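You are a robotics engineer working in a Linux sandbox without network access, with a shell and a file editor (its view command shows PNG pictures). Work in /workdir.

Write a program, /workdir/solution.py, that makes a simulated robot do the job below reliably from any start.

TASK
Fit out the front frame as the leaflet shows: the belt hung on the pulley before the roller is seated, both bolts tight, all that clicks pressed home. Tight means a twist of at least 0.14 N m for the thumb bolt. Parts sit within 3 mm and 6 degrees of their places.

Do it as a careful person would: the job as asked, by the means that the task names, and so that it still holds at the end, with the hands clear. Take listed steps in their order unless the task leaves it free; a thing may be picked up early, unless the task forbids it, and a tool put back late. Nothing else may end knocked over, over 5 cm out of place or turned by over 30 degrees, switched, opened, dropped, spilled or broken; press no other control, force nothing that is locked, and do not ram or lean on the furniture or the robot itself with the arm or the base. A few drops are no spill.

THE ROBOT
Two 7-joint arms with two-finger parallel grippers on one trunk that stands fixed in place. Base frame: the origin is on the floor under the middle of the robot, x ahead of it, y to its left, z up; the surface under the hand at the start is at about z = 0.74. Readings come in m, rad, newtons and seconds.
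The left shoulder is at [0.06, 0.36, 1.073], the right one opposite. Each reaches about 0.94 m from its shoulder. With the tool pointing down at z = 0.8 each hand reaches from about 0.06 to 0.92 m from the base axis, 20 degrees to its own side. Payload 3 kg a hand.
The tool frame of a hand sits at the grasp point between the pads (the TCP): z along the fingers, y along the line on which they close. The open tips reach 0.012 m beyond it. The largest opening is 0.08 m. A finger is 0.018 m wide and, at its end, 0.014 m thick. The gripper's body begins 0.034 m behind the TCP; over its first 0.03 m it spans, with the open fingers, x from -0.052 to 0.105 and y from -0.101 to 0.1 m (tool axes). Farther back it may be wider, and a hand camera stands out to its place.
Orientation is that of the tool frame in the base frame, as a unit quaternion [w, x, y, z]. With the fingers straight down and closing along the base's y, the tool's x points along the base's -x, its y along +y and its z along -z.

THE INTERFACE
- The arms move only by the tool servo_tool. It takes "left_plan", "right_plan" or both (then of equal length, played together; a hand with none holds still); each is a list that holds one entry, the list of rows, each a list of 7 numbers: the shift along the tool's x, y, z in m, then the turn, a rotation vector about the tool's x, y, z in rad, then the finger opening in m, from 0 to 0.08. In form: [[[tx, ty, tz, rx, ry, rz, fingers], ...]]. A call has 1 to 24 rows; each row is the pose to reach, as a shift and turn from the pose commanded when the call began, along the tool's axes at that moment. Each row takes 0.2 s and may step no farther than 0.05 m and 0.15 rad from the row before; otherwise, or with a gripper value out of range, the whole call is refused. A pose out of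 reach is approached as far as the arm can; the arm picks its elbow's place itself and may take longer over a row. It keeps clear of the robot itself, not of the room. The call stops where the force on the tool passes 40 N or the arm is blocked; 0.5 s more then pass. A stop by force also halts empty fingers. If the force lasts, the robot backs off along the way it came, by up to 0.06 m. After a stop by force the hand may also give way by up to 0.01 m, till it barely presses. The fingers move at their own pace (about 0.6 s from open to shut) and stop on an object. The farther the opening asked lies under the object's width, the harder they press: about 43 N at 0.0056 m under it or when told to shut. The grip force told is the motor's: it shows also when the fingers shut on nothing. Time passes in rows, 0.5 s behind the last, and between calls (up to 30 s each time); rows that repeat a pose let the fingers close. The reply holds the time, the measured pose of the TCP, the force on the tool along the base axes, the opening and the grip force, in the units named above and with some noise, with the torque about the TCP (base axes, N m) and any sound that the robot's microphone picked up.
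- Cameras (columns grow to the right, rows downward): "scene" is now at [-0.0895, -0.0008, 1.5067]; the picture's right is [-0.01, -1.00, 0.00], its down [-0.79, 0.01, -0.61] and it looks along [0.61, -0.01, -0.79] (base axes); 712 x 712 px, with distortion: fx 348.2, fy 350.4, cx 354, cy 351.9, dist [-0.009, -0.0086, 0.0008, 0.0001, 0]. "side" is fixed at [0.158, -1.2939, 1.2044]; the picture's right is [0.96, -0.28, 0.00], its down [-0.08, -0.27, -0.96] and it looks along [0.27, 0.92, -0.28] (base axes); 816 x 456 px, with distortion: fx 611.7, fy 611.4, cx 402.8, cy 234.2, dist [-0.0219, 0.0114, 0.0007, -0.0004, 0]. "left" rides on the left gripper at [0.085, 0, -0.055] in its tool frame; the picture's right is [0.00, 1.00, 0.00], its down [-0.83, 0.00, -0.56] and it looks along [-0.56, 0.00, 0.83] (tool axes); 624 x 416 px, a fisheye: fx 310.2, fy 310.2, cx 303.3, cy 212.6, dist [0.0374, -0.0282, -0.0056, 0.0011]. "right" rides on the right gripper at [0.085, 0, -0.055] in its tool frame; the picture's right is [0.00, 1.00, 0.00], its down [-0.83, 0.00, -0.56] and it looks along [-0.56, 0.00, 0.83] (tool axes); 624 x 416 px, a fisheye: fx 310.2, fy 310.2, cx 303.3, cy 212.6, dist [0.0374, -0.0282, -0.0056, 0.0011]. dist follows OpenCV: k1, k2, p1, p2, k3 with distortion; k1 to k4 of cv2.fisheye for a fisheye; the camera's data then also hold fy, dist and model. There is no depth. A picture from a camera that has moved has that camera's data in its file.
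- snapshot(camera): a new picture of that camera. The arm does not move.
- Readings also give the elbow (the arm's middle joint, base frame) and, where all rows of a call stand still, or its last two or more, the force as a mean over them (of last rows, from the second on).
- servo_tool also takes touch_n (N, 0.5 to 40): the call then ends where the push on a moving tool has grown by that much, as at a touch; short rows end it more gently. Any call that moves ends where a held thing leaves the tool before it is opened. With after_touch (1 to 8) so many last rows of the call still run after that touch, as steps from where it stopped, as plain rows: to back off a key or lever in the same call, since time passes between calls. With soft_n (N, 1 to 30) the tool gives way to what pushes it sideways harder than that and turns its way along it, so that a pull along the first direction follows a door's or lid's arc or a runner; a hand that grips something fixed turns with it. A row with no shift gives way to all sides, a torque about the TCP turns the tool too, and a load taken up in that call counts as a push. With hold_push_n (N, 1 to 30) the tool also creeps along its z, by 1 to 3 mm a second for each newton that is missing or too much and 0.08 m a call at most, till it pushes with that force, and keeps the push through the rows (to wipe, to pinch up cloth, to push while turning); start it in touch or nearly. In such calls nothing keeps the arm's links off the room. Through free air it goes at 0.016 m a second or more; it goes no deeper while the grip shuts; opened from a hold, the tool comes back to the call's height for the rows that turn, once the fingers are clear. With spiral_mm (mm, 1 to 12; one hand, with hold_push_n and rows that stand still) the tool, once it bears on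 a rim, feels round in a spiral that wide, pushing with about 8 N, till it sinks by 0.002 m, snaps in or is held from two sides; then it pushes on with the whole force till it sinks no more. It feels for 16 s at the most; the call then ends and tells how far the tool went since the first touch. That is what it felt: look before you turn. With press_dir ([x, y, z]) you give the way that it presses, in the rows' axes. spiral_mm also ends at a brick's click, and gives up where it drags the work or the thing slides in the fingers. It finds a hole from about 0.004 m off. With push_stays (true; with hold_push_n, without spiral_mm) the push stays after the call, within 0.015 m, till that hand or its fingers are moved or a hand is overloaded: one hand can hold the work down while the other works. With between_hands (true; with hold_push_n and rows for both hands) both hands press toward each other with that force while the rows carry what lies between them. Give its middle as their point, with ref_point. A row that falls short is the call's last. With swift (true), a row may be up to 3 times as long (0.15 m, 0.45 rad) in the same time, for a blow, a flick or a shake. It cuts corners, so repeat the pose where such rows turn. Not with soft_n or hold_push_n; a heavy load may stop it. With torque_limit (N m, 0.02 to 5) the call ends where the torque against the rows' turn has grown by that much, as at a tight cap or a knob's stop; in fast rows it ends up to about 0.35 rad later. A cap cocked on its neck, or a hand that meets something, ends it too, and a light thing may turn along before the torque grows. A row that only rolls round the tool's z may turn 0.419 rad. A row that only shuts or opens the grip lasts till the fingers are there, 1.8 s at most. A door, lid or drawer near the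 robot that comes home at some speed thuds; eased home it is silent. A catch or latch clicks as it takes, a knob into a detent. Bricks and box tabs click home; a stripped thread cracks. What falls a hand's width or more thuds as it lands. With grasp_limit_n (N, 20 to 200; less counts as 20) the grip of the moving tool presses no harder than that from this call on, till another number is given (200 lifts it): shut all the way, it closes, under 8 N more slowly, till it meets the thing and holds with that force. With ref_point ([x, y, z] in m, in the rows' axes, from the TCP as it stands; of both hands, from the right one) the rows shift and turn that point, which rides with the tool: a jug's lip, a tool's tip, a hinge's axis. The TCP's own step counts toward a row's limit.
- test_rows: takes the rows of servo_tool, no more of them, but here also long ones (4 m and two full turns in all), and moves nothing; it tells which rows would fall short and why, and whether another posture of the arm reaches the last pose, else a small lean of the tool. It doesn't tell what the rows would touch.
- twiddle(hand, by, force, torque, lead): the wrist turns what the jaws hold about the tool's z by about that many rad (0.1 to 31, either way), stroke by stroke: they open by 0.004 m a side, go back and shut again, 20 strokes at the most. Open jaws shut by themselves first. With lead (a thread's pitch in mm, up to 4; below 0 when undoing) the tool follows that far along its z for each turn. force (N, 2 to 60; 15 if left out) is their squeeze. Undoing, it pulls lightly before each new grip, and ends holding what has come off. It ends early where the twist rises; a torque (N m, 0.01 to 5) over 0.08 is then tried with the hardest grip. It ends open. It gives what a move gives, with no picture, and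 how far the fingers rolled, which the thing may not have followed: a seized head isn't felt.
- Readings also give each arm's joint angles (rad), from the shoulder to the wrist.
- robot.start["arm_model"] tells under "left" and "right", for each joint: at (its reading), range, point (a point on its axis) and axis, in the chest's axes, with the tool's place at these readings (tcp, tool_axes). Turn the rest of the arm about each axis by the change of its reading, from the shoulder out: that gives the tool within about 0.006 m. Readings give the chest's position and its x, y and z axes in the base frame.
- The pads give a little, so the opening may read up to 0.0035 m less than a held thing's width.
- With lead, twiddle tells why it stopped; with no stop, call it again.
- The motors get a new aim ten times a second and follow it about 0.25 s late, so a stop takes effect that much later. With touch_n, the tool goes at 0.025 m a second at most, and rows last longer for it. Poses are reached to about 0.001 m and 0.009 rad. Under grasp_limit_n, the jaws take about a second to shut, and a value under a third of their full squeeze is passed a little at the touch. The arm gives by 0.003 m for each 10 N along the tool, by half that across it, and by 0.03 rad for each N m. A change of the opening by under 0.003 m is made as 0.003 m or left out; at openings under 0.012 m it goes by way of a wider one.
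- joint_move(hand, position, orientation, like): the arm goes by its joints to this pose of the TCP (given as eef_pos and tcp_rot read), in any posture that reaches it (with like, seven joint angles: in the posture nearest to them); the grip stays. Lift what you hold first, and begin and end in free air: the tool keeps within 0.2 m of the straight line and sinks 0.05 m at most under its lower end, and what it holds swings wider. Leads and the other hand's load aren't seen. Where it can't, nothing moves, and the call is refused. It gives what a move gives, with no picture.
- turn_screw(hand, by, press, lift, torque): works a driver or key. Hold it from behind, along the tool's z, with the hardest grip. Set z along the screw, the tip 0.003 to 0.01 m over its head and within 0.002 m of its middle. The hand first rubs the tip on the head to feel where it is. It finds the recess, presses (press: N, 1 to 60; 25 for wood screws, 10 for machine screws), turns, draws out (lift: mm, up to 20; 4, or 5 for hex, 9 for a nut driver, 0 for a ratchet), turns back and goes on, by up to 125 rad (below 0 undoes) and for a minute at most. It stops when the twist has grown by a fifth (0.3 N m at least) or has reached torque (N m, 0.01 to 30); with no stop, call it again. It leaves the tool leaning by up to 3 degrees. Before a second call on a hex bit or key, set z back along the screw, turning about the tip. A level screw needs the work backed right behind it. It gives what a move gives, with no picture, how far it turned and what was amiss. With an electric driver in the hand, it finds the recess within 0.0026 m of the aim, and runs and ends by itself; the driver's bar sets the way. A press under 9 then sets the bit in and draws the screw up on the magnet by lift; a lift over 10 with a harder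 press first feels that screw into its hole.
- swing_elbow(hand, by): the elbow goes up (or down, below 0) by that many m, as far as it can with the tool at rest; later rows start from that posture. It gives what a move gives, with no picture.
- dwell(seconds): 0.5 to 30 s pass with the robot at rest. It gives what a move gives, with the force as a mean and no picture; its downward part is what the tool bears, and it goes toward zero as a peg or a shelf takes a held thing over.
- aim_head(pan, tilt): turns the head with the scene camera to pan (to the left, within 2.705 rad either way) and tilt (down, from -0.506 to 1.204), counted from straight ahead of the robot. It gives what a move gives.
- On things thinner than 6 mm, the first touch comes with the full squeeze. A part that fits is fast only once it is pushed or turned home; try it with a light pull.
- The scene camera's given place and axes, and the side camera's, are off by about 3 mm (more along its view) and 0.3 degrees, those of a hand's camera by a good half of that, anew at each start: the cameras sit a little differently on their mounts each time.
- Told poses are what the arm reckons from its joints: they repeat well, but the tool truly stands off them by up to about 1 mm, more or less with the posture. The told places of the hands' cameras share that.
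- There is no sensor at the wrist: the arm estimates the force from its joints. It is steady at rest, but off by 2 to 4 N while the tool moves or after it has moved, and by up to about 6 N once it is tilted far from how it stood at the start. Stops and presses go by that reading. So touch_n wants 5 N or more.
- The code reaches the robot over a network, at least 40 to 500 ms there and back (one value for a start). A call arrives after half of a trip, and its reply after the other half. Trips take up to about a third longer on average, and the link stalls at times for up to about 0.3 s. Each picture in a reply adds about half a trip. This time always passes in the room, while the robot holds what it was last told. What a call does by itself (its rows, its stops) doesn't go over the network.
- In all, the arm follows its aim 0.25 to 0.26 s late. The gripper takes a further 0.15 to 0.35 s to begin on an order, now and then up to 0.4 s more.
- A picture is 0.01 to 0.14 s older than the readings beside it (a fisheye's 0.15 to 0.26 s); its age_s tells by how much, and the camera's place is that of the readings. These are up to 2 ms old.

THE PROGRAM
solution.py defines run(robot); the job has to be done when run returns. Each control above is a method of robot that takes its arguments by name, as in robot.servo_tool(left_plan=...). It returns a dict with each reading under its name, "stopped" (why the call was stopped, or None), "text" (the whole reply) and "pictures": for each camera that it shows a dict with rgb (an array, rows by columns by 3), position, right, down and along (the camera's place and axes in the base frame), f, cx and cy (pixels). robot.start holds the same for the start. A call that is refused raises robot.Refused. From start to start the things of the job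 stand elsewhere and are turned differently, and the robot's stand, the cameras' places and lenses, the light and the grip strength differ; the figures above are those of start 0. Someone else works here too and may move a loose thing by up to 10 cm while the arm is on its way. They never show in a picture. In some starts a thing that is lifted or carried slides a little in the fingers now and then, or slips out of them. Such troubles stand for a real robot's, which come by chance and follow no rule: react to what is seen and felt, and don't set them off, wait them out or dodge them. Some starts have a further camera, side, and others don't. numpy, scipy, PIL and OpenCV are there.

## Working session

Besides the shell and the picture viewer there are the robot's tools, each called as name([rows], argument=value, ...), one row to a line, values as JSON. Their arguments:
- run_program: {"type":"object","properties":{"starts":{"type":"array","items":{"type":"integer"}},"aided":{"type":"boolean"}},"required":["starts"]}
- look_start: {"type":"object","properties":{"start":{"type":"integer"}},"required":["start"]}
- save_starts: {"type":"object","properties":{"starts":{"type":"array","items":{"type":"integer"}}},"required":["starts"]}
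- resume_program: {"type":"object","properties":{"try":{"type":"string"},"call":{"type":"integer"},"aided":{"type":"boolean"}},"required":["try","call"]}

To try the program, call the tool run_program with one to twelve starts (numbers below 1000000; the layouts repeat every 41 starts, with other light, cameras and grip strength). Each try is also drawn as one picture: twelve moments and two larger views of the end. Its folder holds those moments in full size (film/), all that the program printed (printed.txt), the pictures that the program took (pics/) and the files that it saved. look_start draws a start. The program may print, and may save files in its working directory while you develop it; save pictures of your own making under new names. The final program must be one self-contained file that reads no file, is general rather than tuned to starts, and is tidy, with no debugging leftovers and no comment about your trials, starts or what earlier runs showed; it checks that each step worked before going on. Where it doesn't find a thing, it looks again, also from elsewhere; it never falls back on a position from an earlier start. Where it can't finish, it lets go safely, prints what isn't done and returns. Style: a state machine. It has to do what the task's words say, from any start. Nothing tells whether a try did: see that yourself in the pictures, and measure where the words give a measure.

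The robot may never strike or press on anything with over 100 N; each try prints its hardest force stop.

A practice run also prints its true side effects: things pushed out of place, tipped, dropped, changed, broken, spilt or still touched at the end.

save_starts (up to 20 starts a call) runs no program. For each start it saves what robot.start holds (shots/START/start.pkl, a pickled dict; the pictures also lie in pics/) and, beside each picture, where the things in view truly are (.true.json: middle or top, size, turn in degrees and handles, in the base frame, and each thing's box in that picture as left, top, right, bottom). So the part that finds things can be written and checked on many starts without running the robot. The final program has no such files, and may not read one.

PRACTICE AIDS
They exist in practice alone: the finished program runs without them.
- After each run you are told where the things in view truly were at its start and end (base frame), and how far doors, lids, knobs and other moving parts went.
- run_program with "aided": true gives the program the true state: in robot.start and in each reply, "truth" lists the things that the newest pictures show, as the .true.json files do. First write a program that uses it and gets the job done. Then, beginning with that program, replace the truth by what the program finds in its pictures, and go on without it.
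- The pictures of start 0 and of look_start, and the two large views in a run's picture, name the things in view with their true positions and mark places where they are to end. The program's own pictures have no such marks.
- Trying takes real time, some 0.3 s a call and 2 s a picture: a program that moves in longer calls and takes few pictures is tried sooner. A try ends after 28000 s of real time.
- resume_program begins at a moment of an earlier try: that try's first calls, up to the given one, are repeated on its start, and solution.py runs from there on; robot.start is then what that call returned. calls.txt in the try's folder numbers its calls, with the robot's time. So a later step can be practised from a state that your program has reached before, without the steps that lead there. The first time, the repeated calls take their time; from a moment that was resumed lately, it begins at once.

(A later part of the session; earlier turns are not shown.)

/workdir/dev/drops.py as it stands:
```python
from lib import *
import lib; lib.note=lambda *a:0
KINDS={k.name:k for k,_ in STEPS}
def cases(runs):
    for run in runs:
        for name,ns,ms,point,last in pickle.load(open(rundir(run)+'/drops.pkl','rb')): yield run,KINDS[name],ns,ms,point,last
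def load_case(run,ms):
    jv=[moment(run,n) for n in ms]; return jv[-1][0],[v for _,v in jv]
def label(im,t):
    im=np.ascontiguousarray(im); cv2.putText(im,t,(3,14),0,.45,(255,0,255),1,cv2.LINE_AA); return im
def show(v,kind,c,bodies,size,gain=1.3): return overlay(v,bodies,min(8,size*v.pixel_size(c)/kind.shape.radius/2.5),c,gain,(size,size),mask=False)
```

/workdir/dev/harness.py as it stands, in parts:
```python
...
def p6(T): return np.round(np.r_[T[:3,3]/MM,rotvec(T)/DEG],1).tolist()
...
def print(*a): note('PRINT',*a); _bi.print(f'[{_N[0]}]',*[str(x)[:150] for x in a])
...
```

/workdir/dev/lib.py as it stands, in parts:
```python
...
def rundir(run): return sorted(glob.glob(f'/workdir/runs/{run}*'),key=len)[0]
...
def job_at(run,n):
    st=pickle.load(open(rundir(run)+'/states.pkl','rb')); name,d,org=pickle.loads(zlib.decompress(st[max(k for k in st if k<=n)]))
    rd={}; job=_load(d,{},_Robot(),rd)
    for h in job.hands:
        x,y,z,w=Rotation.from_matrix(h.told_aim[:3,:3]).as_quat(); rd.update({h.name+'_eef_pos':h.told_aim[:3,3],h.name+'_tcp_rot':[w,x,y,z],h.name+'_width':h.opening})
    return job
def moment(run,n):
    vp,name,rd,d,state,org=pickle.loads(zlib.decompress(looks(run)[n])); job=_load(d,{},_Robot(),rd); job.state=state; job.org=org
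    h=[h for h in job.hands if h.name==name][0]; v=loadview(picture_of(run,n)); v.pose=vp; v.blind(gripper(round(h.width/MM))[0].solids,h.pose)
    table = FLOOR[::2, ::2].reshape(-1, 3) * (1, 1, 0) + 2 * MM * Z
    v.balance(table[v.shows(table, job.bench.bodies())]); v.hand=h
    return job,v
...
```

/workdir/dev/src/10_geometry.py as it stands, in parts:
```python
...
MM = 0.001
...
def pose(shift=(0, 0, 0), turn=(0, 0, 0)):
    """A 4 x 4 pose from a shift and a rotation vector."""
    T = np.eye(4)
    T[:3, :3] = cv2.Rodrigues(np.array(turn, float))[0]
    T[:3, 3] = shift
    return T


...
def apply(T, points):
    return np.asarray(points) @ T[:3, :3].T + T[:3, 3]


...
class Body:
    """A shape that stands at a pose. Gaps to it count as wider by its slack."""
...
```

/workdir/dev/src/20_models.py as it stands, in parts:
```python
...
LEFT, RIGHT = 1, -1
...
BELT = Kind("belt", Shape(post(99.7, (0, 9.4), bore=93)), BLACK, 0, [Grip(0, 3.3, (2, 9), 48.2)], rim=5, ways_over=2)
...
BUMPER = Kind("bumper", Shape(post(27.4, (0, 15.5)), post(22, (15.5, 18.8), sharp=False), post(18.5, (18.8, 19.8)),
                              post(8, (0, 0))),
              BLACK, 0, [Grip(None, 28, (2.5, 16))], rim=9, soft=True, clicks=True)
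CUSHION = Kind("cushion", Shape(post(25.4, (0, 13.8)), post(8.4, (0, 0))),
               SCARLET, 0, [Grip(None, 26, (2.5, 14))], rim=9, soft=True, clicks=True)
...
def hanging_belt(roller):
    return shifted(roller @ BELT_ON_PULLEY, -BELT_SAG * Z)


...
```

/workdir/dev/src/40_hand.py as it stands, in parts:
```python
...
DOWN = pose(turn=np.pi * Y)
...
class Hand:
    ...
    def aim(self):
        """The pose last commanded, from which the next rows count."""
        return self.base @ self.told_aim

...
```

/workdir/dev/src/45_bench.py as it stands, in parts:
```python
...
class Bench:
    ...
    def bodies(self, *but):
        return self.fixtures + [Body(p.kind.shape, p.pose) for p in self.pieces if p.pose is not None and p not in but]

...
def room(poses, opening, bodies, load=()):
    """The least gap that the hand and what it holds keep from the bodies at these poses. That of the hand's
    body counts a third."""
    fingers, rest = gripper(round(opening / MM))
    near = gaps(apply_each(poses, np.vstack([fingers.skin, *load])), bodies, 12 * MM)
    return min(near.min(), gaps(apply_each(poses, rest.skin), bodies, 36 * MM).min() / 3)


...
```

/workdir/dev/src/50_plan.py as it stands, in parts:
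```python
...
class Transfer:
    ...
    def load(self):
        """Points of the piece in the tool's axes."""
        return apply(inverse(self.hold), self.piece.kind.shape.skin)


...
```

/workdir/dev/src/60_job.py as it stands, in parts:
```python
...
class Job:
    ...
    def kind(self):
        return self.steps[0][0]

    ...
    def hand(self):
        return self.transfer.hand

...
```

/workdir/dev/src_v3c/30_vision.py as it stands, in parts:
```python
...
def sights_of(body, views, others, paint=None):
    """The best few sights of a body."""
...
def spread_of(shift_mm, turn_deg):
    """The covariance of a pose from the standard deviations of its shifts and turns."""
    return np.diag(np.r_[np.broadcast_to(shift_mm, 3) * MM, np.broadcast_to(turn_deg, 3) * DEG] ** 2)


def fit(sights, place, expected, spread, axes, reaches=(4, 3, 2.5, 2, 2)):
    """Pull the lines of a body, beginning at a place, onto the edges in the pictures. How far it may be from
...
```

View /tmp/a.png

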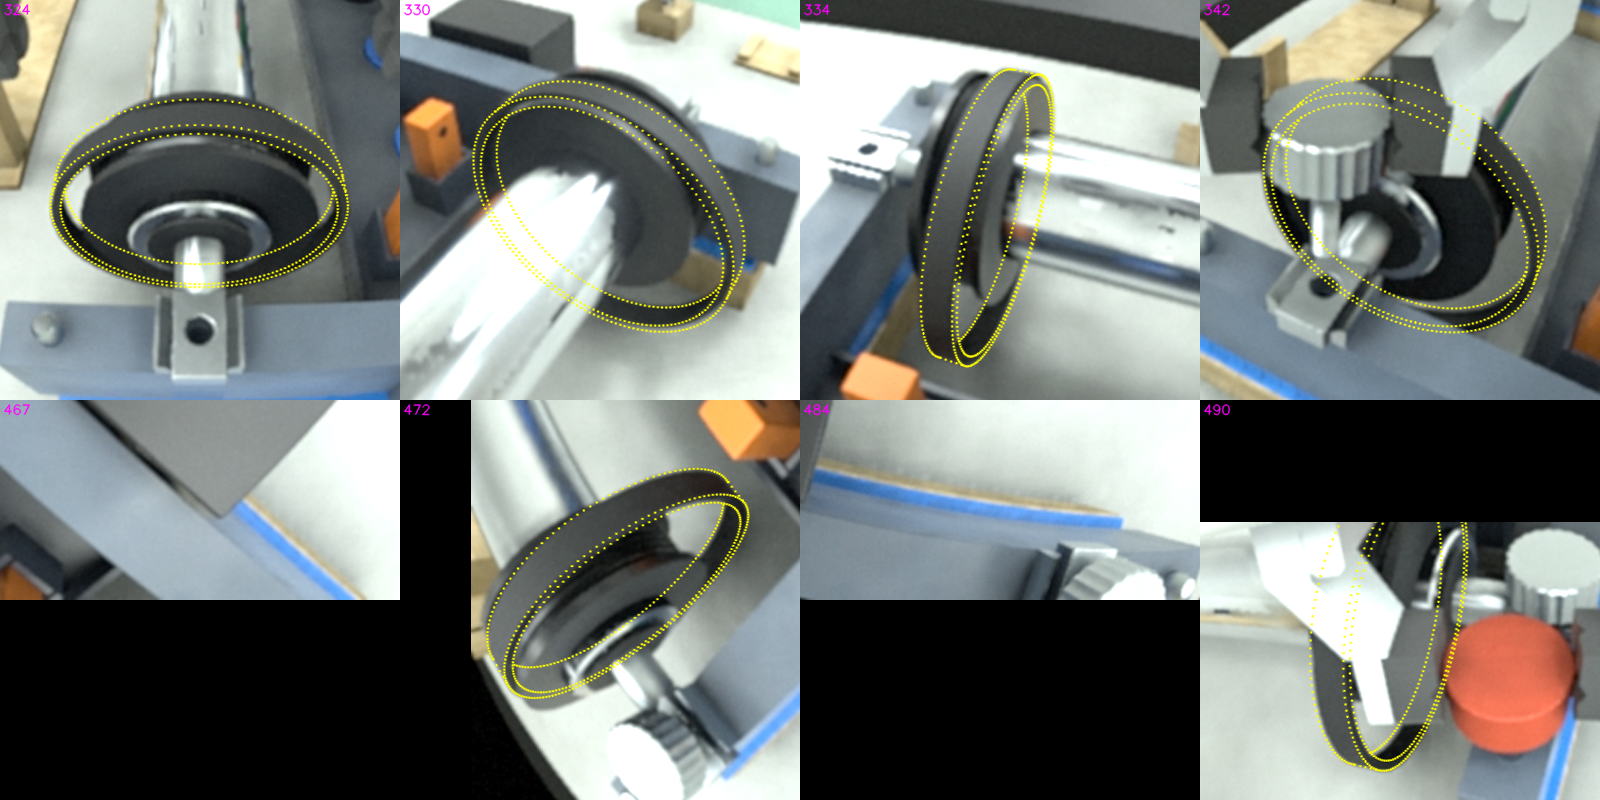

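```bash
cd /workdir/dev; cat src/35_find.py
```

```text
# ------------------------------------------------------------------ finding things

SIGHT_RANGE = 0.4       # from how far a hand's camera still tells the parts apart
CELL = 6 * MM
HEADINGS = np.arange(0, 180, 15) * DEG
NO_MATCH, WEAK_MATCH, FAIR_MATCH, CLEAR_MATCH = 0.5, 0.9, 1.1, 1.3


def floor_height(points):
    """The height of what a loose part would lie on: the frame's tray or the table."""
    return (np.abs(points - TRAY.centre)[..., :2] < TRAY.half[:2]).all(-1) * (TRAY.centre + TRAY.half)[2]


def floor_grid(cell):
    """Points on the floor of the work area, in rows along x and columns along y."""
    xs, ys = np.arange(-0.27 + cell / 2, 0.36, cell), np.arange(-0.468 + cell / 2, 0.468, cell)
    points = grid(xs, ys, 0).reshape(len(xs), len(ys), 3)
    return points + floor_height(points)[..., None] * Z


FLOOR = floor_grid(CELL)


def resting(shape, attitude):
    """The pose in which a shape, turned so, rests on the origin."""
    return shifted(attitude, -Body(shape, attitude).foot)


def find_frame(view):
    """The pose of the bench axes in the base axes, roughly: a dark U with a light table in and around it."""
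    dark = np.concatenate([grid(ticks(30, 15) + 35, ticks(180, 30), 35), grid(100, ticks(210, 30), 70),
                           grid(ticks(100, 20), (-210, 210), 65)]) * MM
    light = np.concatenate([grid((-70, -40, -10), ticks(170, 34), 0), grid(ticks(120, 30) + 40, (-275, 275), 0),
                            grid(150, ticks(200, 40), 60)]) * MM
    navy = cv2.GaussianBlur(view.paint(NAVY), (0, 0), 2)
    poses = [pose((x, y, TABLE_HEIGHT), yaw * Z)
             for x, y, yaw in grid(0.62 + ticks(0.27, 0.015), ticks(0.3, 0.015), ticks(20, 5) * DEG)]
    contrast = [view.sample(navy, view.project(apply_each(poses, points))).mean(1) for points in (dark, light)]
    return nudge(FRAME, poses[np.argmax(contrast[0] - contrast[1])], [view], [], 36 * MM, 7 * DEG)


def find_leaflet(view):
    """The pose of the leaflet, roughly: a sheet that leans back, with print inside a blank margin."""
    ink = np.minimum(cv2.morphologyEx(view.rgb.mean(2), cv2.MORPH_BLACKHAT, np.ones((7, 7))) / 30, 1)
    ink = cv2.GaussianBlur(ink, (0, 0), 2.5)
    inside = grid(0, ticks(190, 38), 170 + ticks(100, 25)) * MM
    outside = np.concatenate([grid(0, (-235, 235), 170 + ticks(100, 20)), grid(0, ticks(200, 25), 325)]) * MM
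    poses = [pose((x, y, 0), yaw * Z) @ LEAFLET_LEAN
             for x, y, yaw in grid(0.2 + ticks(0.1, 0.0125), ticks(0.25, 0.0125), ticks(25, 5) * DEG)]
    contrast = [view.sample(ink, view.project(apply_each(poses, points))).mean(1) for points in (inside, outside)]
    return poses[np.argmax(contrast[0] - contrast[1])]


def nudge(shape, place, views, others, reach, turn):
    """The pose near this one, by a level shift and a turn about the vertical, that suits the views best."""
    sights, steps = sights_of(Body(shape, place), views, others), ticks(reach, 3 * MM)
    return max((best_shift(sights, turned(place, yaw * Z, place[:3, 3]), grid(steps, steps, 0))
                for yaw in ticks(turn, 1 * DEG)), key=itemgetter(1))[0]


def likely_places(painted, paint, floor, views, others):
    """Points of a floor where the views show a patch of a paint, or else of strange edges, in about the size of
    a body. Each comes with how clear the patch is, the clearest first."""
    fine, lift, sums = floor_grid(CELL / 2), (painted.top if paint and paint.on_top else painted.centre[2]) * Z, 0
    fine[..., 2] = np.kron(floor[..., 2], np.ones((2, 2)))
    for view in views:
        image = view.paint(paint) if paint else view.strange(others)
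        seen = cv2.resize(view.shows(floor + lift, others) / (view.pixel_size(floor) / MM) ** 2, fine.shape[1::-1])
        sums += np.dstack([seen * view.sample(image, view.project(fine + lift)), seen])
    steps = ticks(painted.shape.radius + 15 * MM, CELL / 2)
    cells = grid(steps, steps, 0)
    ring = np.round(np.linalg.norm(cells, axis=1) / (1.5 * MM)).astype(int)

    def mean_over(area):
        kernel = (np.bincount(ring, area) / np.maximum(np.bincount(ring), 1))[ring] / area.sum()
        total = cv2.filter2D(sums, -1, kernel.reshape(len(steps), -1), borderType=cv2.BORDER_CONSTANT)
        return total[..., 0] / (total[..., 1] + 0.05)

    inner, near, far = (np.isfinite(painted.hit(painted.centre + 9 * Z, unit(cells - 9 * Z), grow * MM))
                        for grow in ((0.5, 5, 14) if paint else (3, 9, 18)))
    response = mean_over(inner) - mean_over(far & ~near)
    peaks = (response == cv2.dilate(response, np.ones((7, 7)))) & (response > 0.12)
    found = sorted(zip(response[peaks], fine[peaks]), key=itemgetter(0), reverse=True)[:12]
    least = 0.3 * (painted.shape.high - painted.shape.low).min()
    return [(clarity, place) for clarity, place in found if gaps(place + painted.centre[None] * Z, others, 2 * least) > least]


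def likely_points(kind, views, others):
    """The same for the middle of a part that may lie on its side or on top of something else: clarity, cue and point."""
    above = FLOOR.reshape(-1, 3) * (1, 1, 0) - 99 * Z
    depth = np.min([body.hit(99 * Z, unit(above)) for body in others if body.shape not in (LEAFLET_STAND, ROLLER.shape)], 0)
    tops = np.dstack([FLOOR[..., :2], np.maximum(99 + depth * unit(above)[:, 2], 0).reshape(FLOOR.shape[:2])])
    standing, lying = (Body(kind.shape.painted, resting(kind.shape, pose(turn=angle * X))) for angle in (0, 90 * DEG))
    ways = [(0.6, lying, None, FLOOR), (0.5, lying, None, tops)]
    if kind.paint:
        ways += [(1, standing, kind.paint, FLOOR), (1, lying, kind.paint, FLOOR), (0.7, lying, kind.paint, tops)]
    return [(trust * clarity, paint, place + body.centre * Z) for trust, body, paint, floor in ways
            for clarity, place in likely_places(body, paint, floor, views, others)]


@dataclass
class Match:
    """A pose for a part, how well the views agree with it, and how much of the part the best one shows."""
    pose: np.ndarray
    score: float
    share: float

    @property
    def absent(self):
        return self.share > 0.3 and self.score < NO_MATCH + 0.1


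def judged(sights, place):
    return Match(place, agreement(sights, [place])[0], max((s.share for s in sights), default=0))


def presence(kind, place, views, others, paint=None):
    """How well the views agree with a part apart from the lines of other bodies. What would lie under the frame
    counts against it, since the shade there passes for many things."""
    body = Body(kind.shape, place)
    bare = [sight.view.without(others, 1 * MM, 5) for sight in sights_of(body, views, others)]
    covered = (UNDER_FRAME.distance(apply(place, kind.shape.skin)) < 0).mean()
    return judged(sights_of(body, bare, others, paint), place).score - 0.8 * covered


def settle(kind, guess, views, others, reach, yaws=(0,)):
    """Match a resting part near a guess: shifted by up to reach, and turned by about one of the yaws."""
    def sights_at(T):
        return sights_of(Body(kind.shape, T), views, others, kind.paint)

    def spun(T, angles):
        return [turned(T, yaw * Z, apply(T, kind.shape.centre)) for yaw in ((0,) if kind.spins(T) else angles)]

    steps = ticks(reach, 1.5 * MM)
    place, _ = max((best_shift(sights_at(T), T, grid(steps, steps, 0)) for T in spun(guess, yaws)), key=itemgetter(1))
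    sights, steps = sights_at(place), ticks(min(reach, kind.shape.radius / 8), 1 * MM)
    fine = ticks(min(9 * DEG, 10 * MM / kind.shape.radius), 1.7 * MM / kind.shape.radius)
    place, _ = max((best_shift(sights, T, grid(steps, steps, 0)) for T in spun(place, fine)), key=itemgetter(1))
    sights, spread = sights_at(place), spread_of((2, 2, 0.2), (0.1, 0.1, 0.01 if kind.spins(place) else 4))
    return judged(sights, fit(sights, place, place, spread, pose(apply(place, kind.shape.centre)))[0])


def locate(kind, guess, views, others, reach):
    """Match a part close to a guess, or farther off where that is clearly better. The roller, which its cradle and
    its seat keep in line, is told by its end."""
    if kind is not ROLLER:
        near = settle(kind, guess, views, others, reach)
        far = near if near.score > CLEAR_MATCH else settle(kind, guess, views, others, 3 * reach, ticks(30, 15) * DEG)
        return far if far.score > max(near.score + 0.2, FAIR_MATCH) else near
    match = settle(ROLLER_END, guess, views, [*others, Body(ROLLER.shape.painted, guess)], 2 * reach)
    shift = apply(match.pose - guess, ROLLER_END.shape.centre)
    return Match(shifted(guess, shift * Y), match.score, match.share)


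def candidates(kind, views, others):
    """Matches of a kind of part wherever it may be, the likelier places first. A drab one is told more by its lines."""
    if kind.paint and not kind.stands:
        cues = [kind.colour, None][:1 + kind.paint.drab]
        for paint in dict.fromkeys([kind.paint, kind.colour]):
            places = likely_places(Body(kind.shape.painted, ORIGIN), paint, FLOOR, views, others)
            for place in [place for _, place in places if off_edge(place) > 0][:8]:
                match = settle(kind, pose(place), views, others, 5 * MM + kind.shape.radius / 6, HEADINGS)
                if off_edge(match.pose[:3, 3]) > 6 * MM and match.score > NO_MATCH:
                    yield replace(match, score=np.mean([presence(kind, match.pose, views, others, cue) for cue in cues]))


def fits(kind, place, bodies):
    """Whether a part could be at this pose without reaching into something else."""
    core = 0.7 * kind.shape.painted.skin + 0.3 * kind.shape.painted.centre
    return gaps(apply(place, core), bodies, 1 * MM).min() > -1 * MM


def locate_seated(kind, seat, views, others):
    """Match a part in its seat or stand, or on its way into it."""
    return max((settle(kind, shifted(seat, rise * MM * Z), views, others, 1.5 * MM) for rise in np.arange(0, kind.rim - 2, 2)),
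               key=attrgetter("score"))


@cache
def attitudes(kind):
    """Turns that cover the ways in which a part may lie: on each face at every heading, and leaning."""
    found, alike = [], np.array([turn @ roll for turn in kind.turns for roll in kind.rolls])[:, :3, :3]
    known = np.zeros((1, 3, 3))
    for tilt, spin in itertools.product((0, 180, 90, 30, 150, 60, 120), (0, 90)):
        for yaw in range(0, 360, 30 if tilt % 90 else 15):
            turn = pose(turn=yaw * DEG * Z) @ pose(turn=tilt * DEG * Y) @ pose(turn=spin * DEG * Z)
            if (known * turn[:3, :3]).sum((1, 2)).max() < 1 + 2 * np.cos(10 * DEG):
                found.append(turn @ pose(-kind.shape.painted.centre))
                known = np.concatenate([known, turn[:3, :3] @ alike])
    return found


def hollowness(kind, place, views, others):
    """Whether the views show the dark inside of a part where its mouth would be, from -1 to 1."""
    if not kind.mouth:
        return 0
    points, bodies = apply(place, kind.mouth.skin(3 * MM)), [*others, Body(kind.shape, place)]
    shades = np.concatenate([view.sample(view.shades, view.project(points[view.shows(points, bodies)])) for view in views])
    return np.clip((0.07 - np.percentile(shades.mean(1), 25)) / 0.04, -1, 1) if len(shades) > len(points) / 2 else 0


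def locate_fallen(kind, point, views, others, last, fell):
    """Match a part that rests anyhow near a point. Where it looks alike either way up, the way it was last decides."""
    def sights_at(T, among=views):
        return sights_of(Body(kind.shape, T), among, others, kind.colour)

    def unsupported(place, shift=0):
        return np.abs(gaps(apply(place, kind.shape.rims) + shift, others, 8 * MM).min(-1))

    def squeezed(place):
        return kind is not BELT and not fits(kind, place, others)

    def tried(start):
        resting_shifts = shifts[unsupported(start, shifts[:, None]) < 2.5 * MM]
        return best_shift(sights_at(start, coarse), start, resting_shifts) if len(resting_shifts) else (start, 0)

    def refined(place, rounds, spread):
        for among in rounds:
            place, _ = fit(sights_at(place, among), place, place, spread, pose(apply(place, kind.shape.centre)))
        return place

    def polished(place, turn):
        start = turned(place, turn, apply(place, kind.shape.centre))
        start, _ = best_shift(sights_at(start), start, grid(*3 * [ticks(6, 1.2)]) * MM)
        return refined(start, (views, views), spread_of(1, 5))

    def merit(place):
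        sights, same_way_up = sights_at(place), place[:3, 2] @ (Z if last is None else last[:3, 2])
        length = sum(len(sight.points) * sight.spacing / MM for sight in sights)
        return (agreement(sights, [place])[0] + 0.35 * np.log(1 + length) + (0.003 if fell else 0.03) * same_way_up
                + 0.15 * hollowness(kind, place, views, others) - 0.15 * squeezed(place)
                - 0.1 * max(unsupported(place) / MM - 1.5, 0))

    step = (3 if kind.shape.radius < 30 * MM else 4) * MM
    coarse, shifts = [view.shrunk(3) for view in views], grid(ticks(6, 1) * step, ticks(6, 1) * step, ticks(15, 3) * MM)
    others = [body for body in others if np.linalg.norm(body.centre - point) < body.shape.radius + kind.shape.radius + 0.1]
    starts = sorted((tried(shifted(T, point)) for T in attitudes(kind)), key=itemgetter(1))
    places = [refined(T, (coarse, coarse, views), spread_of(3, 10)) for T, _ in starts[-24:]]
    upright = settle(kind, pose(point * (1, 1, 0) + floor_height(point) * Z), views, others, 6 * step, HEADINGS).pose
    best = max(upright, *places, key=merit)
    best = max((polished(best, 9 * DEG * axis) for axis in (0 * Z, X, -X, Y, -Y, Z, -Z)), key=merit)
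    best = max(best, turned(best, np.pi * best[:3, 0], apply(best, kind.shape.centre)), key=merit)
    best = upright if tilt_of(best) < 20 * DEG and merit(upright) > merit(best) - 0.1 else best
    best = min((best @ roll for roll in kind.rolls), key=tilt_of)
    singly = [presence(kind, best, [sight.view], others, kind.colour) for sight in sights_at(best) if sight.share > 0.2]
    score = min(presence(kind, best, views, others, kind.colour), np.median(singly or 0) + 0.15)
    return replace(judged(sights_at(best), best), score=score - 0.3 * squeezed(best) - (unsupported(best) > 4 * MM))


def locate_roller(views, others):
    """Match the roller wherever it lies between its cradle and its seat: its pulley first, then the direction
    in which its far end rests on something, then the roll of its flats."""
    def sights_at(shape, T, among=views):
        return sights_of(Body(shape, T), among, others, ROLLER.paint)

    def end_at(T):
        return judged(sights_of(Body(ROLLER_END.shape, T), views, [*others, Body(ROLLER.shape.painted, T)]), T)

    def aligned(place):
        for among in coarse, views:
            pivot = place @ pose(PULLEY_END.centre)
            places = np.array([turned(place, turn, pivot[:3, 3]) for turn in grid(ticks(10, 0.5), 0, ticks(12, 1)) * DEG])
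            unsupported = np.abs(gaps(apply_each(places, far_half), others, 10 * MM).min(1))
            place = places[np.argmax(agreement(sights_at(ROLLER.shape, place, among), places) - 0.03 * unsupported / MM)]
            place = max((end_at(place @ pose(turn=roll * DEG * Y)) for roll in ticks(90, 6)), key=attrgetter("score")).pose
            place, _ = fit(sights_at(ROLLER.shape, place, among), place, place, spread_of(2, (0.1, 4, 1)), pivot)
        place = min((place @ roll for roll in ROLLER.rolls), key=tilt_of)
        place = next((shifted(line, place[:3, 3] * Y) for line in (CRADLE, ROLLER_SEAT) if in_line(place, line)), place)
        whole = judged(sights_at(ROLLER.shape, place), place)
        note("   roller", p6(place), whole.score, end_at(place).score)  #DBG
        return replace(whole, score=(2 * whole.score + end_at(place).score) / 3)

    far_half = ROLLER.shape.skin[ROLLER.shape.skin[:, 1] > 0]
    coarse, shifts = [view.shrunk(2) for view in views], grid(ticks(18, 3), ticks(48, 3), ticks(20, 4)) * MM
    starts = [best_shift(sights_at(PULLEY_END, T, coarse), T, shifts)
              for T in (at_mm(x, 0, z) for x in range(-225, 0, 35) for z in (54, 94))]
    return max((aligned(T) for T, _ in sorted(starts, key=itemgetter(1))[-3:]), key=attrgetter("score"))


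def locate_held(kind, expected, tool, view, others):
    """Match a part between the fingers. That it has slid or tipped there is believed only on clear evidence."""
    def sights_at(T):
        return sights_of(Body(kind.shape, T), [view], others, kind.colour)

    def refined(start):
        place = start
        for _ in range(2):
            place, _ = fit(sights_at(place), place, start, spread_of((0.7, 0.5, 0.25), (0.3, 0.7, 0.5)), pads)
        return judged(sights_at(place), place)

    def slid(angle):
        start = turned(expected, angle * tool[:3, 1], pads[:3, 3])
        return refined(best_shift(sights_at(start), start, shifts @ tool[:3, :3].T)[0])

    pads, shifts = tool @ pose(3 * MM * Z), grid(ticks(6, 1), ticks(0.7, 0.7), ticks(6, 1)) * MM
    shifts = shifts[np.linalg.norm(shifts, axis=1) < 6.2 * MM]
    matches = [refined(expected), slid(0), max(map(slid, ticks(25, 5) * DEG), key=attrgetter("score"))]
    note("held", *[x for m in matches for x in (m.score, np.array(p6(inverse(pads) @ m.pose @ inverse(expected) @ pads))[[0, 2, 4]].tolist())])  #DBG
    locate_held.dbg = matches  #DBG
    return matches[np.argmax([match.score - doubt for match, doubt in zip(matches, (0, 0.3, 0.5))])]
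```

```bash
cd /workdir/dev; sed -n 90,140p lib.py; grep -n "^def \|^class \|^    def " src/30_vision.py src/10_geometry.py | cut -d: -f3- | tr '\n' ';' | cut -c1-4000
```

```text
    for h in job.hands:
        x,y,z,w=Rotation.from_matrix(h.told_aim[:3,:3]).as_quat(); rd.update({h.name+'_eef_pos':h.told_aim[:3,3],h.name+'_tcp_rot':[w,x,y,z],h.name+'_width':h.opening})
    return job
def moment(run,n):
    vp,name,rd,d,state,org=pickle.loads(zlib.decompress(looks(run)[n])); job=_load(d,{},_Robot(),rd); job.state=state; job.org=org
    h=[h for h in job.hands if h.name==name][0]; v=loadview(picture_of(run,n)); v.pose=vp; v.blind(gripper(round(h.width/MM))[0].solids,h.pose)
    table = FLOOR[::2, ::2].reshape(-1, 3) * (1, 1, 0) + 2 * MM * Z
    v.balance(table[v.shows(table, job.bench.bodies())]); v.hand=h
    return job,v
def true_pose(job,kind,near):
    c=[t for t in job.readings.get('truth') or () if t['name'].split()[-1]==kind.name.split()[-1]]
    if c:
        t=min(c,key=lambda t:np.linalg.norm(np.array(t['centre'])-job.org-near[:3,3])); return (np.array(t['centre'])-job.org),t['yaw'],t['tilt']
def raw_view(run,n,org=(.5,-.015,.74),w=80,bodies=()):
    v=loadview(picture_of(run,n)); B=Bench().bodies()+list(bodies); cam=Camera(pose(org),spread_of((1.5,1.5,3),.2)); cam.spread[:6,:6]=spread_of(1,.05)
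    v.blind(gripper(w)[0].solids,v.told@inverse(LENS)); cam.register(v,B[1:])
    table = FLOOR[::2, ::2].reshape(-1, 3) * (1, 1, 0) + 2 * MM * Z
    v.balance(table[v.shows(table,B)]); return v
Bench.first=lambda s,kind: next(p for p in s.pieces if p.kind is kind)
class View:;    def __init__(self, picture):;    def eye(self):;    def shrunk(self, times):;    def pixel_size(self, point):;    def project(self, points):;    def across(self, points, tangents):;    def sample(image, pixels):;    def shows(self, points, bodies):;    def blind(self, solids, place):;    def balance(self, table_points):;    def paint(self, paint):;    def grain(self):;    def without(self, bodies, spacing, width):;    def strange(self, bodies):;    def edge_offsets(self, pixels, normals, reach):;class Sight:;    def __init__(self, view, body, others, paint=None):;    def spread(self, body, others, eye, pixel):;    def scores(self, poses):;def sights_of(body, views, others, paint=None):;    def promise(view):;def agreement(sights, poses):;def best_shift(sights, place, shifts):;def spread_of(shift_mm, turn_deg):;def fit(sights, place, expected, spread, axes, reaches=(4, 3, 2.5, 2, 2)):;class Camera:;    def __init__(self, bench, mount_spread):;    def register(self, view, others):;def pose(shift=(0, 0, 0), turn=(0, 0, 0)):;def at_mm(x, y, z=0):;def inverse(T):;def apply(T, points):;def apply_each(poses, points):;def shifted(T, shift):;def turned(T, turn, about):;def rotvec(T):;def angle_between(A, B):;def distance_between(A, B):;def level_distance(A, B):;def tilt_of(T):;def blend(A, B, share):;def unit(v):;def swing(start, end):;def adjoint(T):;def ticks(reach, step):;def grid(*axes):;class Solid:;    def __init__(self, x, y, z, axis=None, bore=0, sharp=True, blunt=False, painted=True):;    def distance(self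, points):;    def hit(self, eye, rays, grow):;    def line(self, middle, k, spacing):;    def edges(self, spacing):;    def flanks(self, eye, spacing):;    def skin(self, spacing):;def span(middle, size):;def block(size_x, size_y, z, at=(0, 0), **more):;def post(diameter, z, at=(0, 0), **more):;def drum(diameter, y, height=0, **more):;def spot(diameter, x, height):;class Shape:;    def __init__(self, *solids):;    def distance(self, points):;    def hit(self, eye, rays, grow=0.0):;    def painted(self):;    def skin(self):;    def rims(self):;    def creases(self, spacing):;    def outline(self, eye, spacing):;class Body:;    def __init__(self, shape, place, slack=0.0):;    def top(self):;    def foot(self):;    def boxes(self):;    def hit(self, eye, rays, grow=0.0):;def hidden(eye, points, bodies, grow=1 * MM):;def gaps(points, bodies, most):;
```

```bash
cd /workdir/dev; cat > t54.py <<'E'
from drops import *
import sys
for run in sys.argv[1:]:
    print(run)
    st=pickle.load(open(rundir(run)+'/states.pkl','rb'))
    for n in sorted(st):
        name=pickle.loads(zlib.decompress(st[n]))[0]
        job=job_at(run,n)
        if job.kind in (CUSHION,BUMPER) and name=='RELEASE' and job.hand.side==RIGHT:
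            h=job.hand; B=Body(BELT.shape,hanging_belt(job.roller.pose))
            print(n,job.kind.name,p6(h.aim@DOWN),[round(room([h.aim],w*MM,[B])/MM,1) for w in (25.5,36.5)],'planned',round(room([job.transfer.put.way[0]],36.5*MM,[B])/MM,1),job.transfer.put.opening, p6(job.transfer.put.way[0]@DOWN))
run='037_start39'
for n in (342,472,490):
    job,v=moment(run,n); B=hanging_belt(job.roller.pose); others=job.bench.bodies(job.belt)
    P=B
    for _ in range(3): P,_=fit(sights_of(Body(BELT.shape,P),[v],others,BELT.paint),P,P,spread_of(2,5),pose(apply(P,BELT.shape.centre)))
    print(n,apply(P-B,BELT.shape.centre)/MM,P[:3,2])
E
OMP_NUM_THREADS=1 python t54.py 037_start39 037_start43 037_start47 037_start48 037_start53 037_start74
```

```text
037_start39
475 bumper [  99.93 -198.2    84.53  -12.1    29.13   43.88] [np.float64(12.0), np.float64(12.0)] planned 12.0 0.035 [ 101.06 -196.94   87.39  -11.78   28.43   43.95]
493 cushion [-102.34 -210.18   77.57   -2.71   20.73   14.84] [np.float64(-1.3), np.float64(-1.7)] planned 1.8 0.033 [-101.01 -209.73   86.85   -2.62   19.89   14.85]
037_start43
508 bumper [ 101.15 -198.06   82.98   -0.02   -0.01   45.02] [np.float64(12.0), np.float64(12.0)] planned 12.0 0.035 [ 100.  -198.    84.5    0.    -0.    45. ]
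522 cushion [ -96.7  -213.43   84.14    7.92   29.7   -29.29] [np.float64(0.6), np.float64(0.6)] planned 1.7 0.033 [ -96.37 -213.25   87.39    7.85   29.31  -29.31]
037_start47
564 bumper [ 101.   -197.09   84.63  -11.87   28.58   43.92] [np.float64(12.0), np.float64(12.0)] planned 12.0 0.035 [ 101.06 -196.94   87.39  -11.78   28.43   43.95]
582 cushion [-102.52 -210.34   81.63   -0.09   -0.08   30.1 ] [np.float64(5.4), np.float64(5.4)] planned 6.3 0.033 [-102.  -210.    84.5    0.    -0.    30. ]
037_start48
571 bumper [  99.37 -198.31   84.4     8.12  -19.54   44.46] [np.float64(11.0), np.float64(11.0)] planned 11.5 0.035 [  99.27 -198.73   86.85    7.85  -18.96   44.53]
585 cushion [-102.6  -210.7    82.97    2.61   -9.72   29.86] [np.float64(8.9), np.float64(8.9)] planned 8.6 0.033 [-102.45 -210.26   85.88    2.62   -9.77   29.92]
037_start53
521 bumper [  99.7  -198.14   83.07    3.77   -9.16   44.9 ] [np.float64(12.0), np.float64(12.0)] planned 12.0 0.035 [  99.63 -198.37   85.88    3.93   -9.48   44.88]
536 cushion [ -96.71 -206.48   84.05  -26.44   -7.06 -147.99] [np.float64(1.0), np.float64(1.0)] planned 1.8 0.033 [ -96.78 -206.99   86.85  -26.1    -6.99 -148.02]
037_start74
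539 bumper [  95.79 -202.71   83.97    8.22  -19.79   44.44] [np.float64(9.5), np.float64(9.5)] planned 10.3 0.035 [  95.74 -202.26   86.85    7.85  -18.96   44.53]
553 cushion [-102.92 -210.86   82.5     2.6    -9.6    29.92] [np.float64(8.9), np.float64(8.9)] planned 9.2 0.033 [-102.45 -210.26   85.88    2.62   -9.77   29.92]
342 [ 0.34 -0.04 -1.09] [ 0.01 -1.    0.02]
472 [-1.87  0.69 -2.71] [ 0.01 -1.    0.01]
490 [ 1.53  1.14 -4.44] [-0.01 -1.    0.  ]
```

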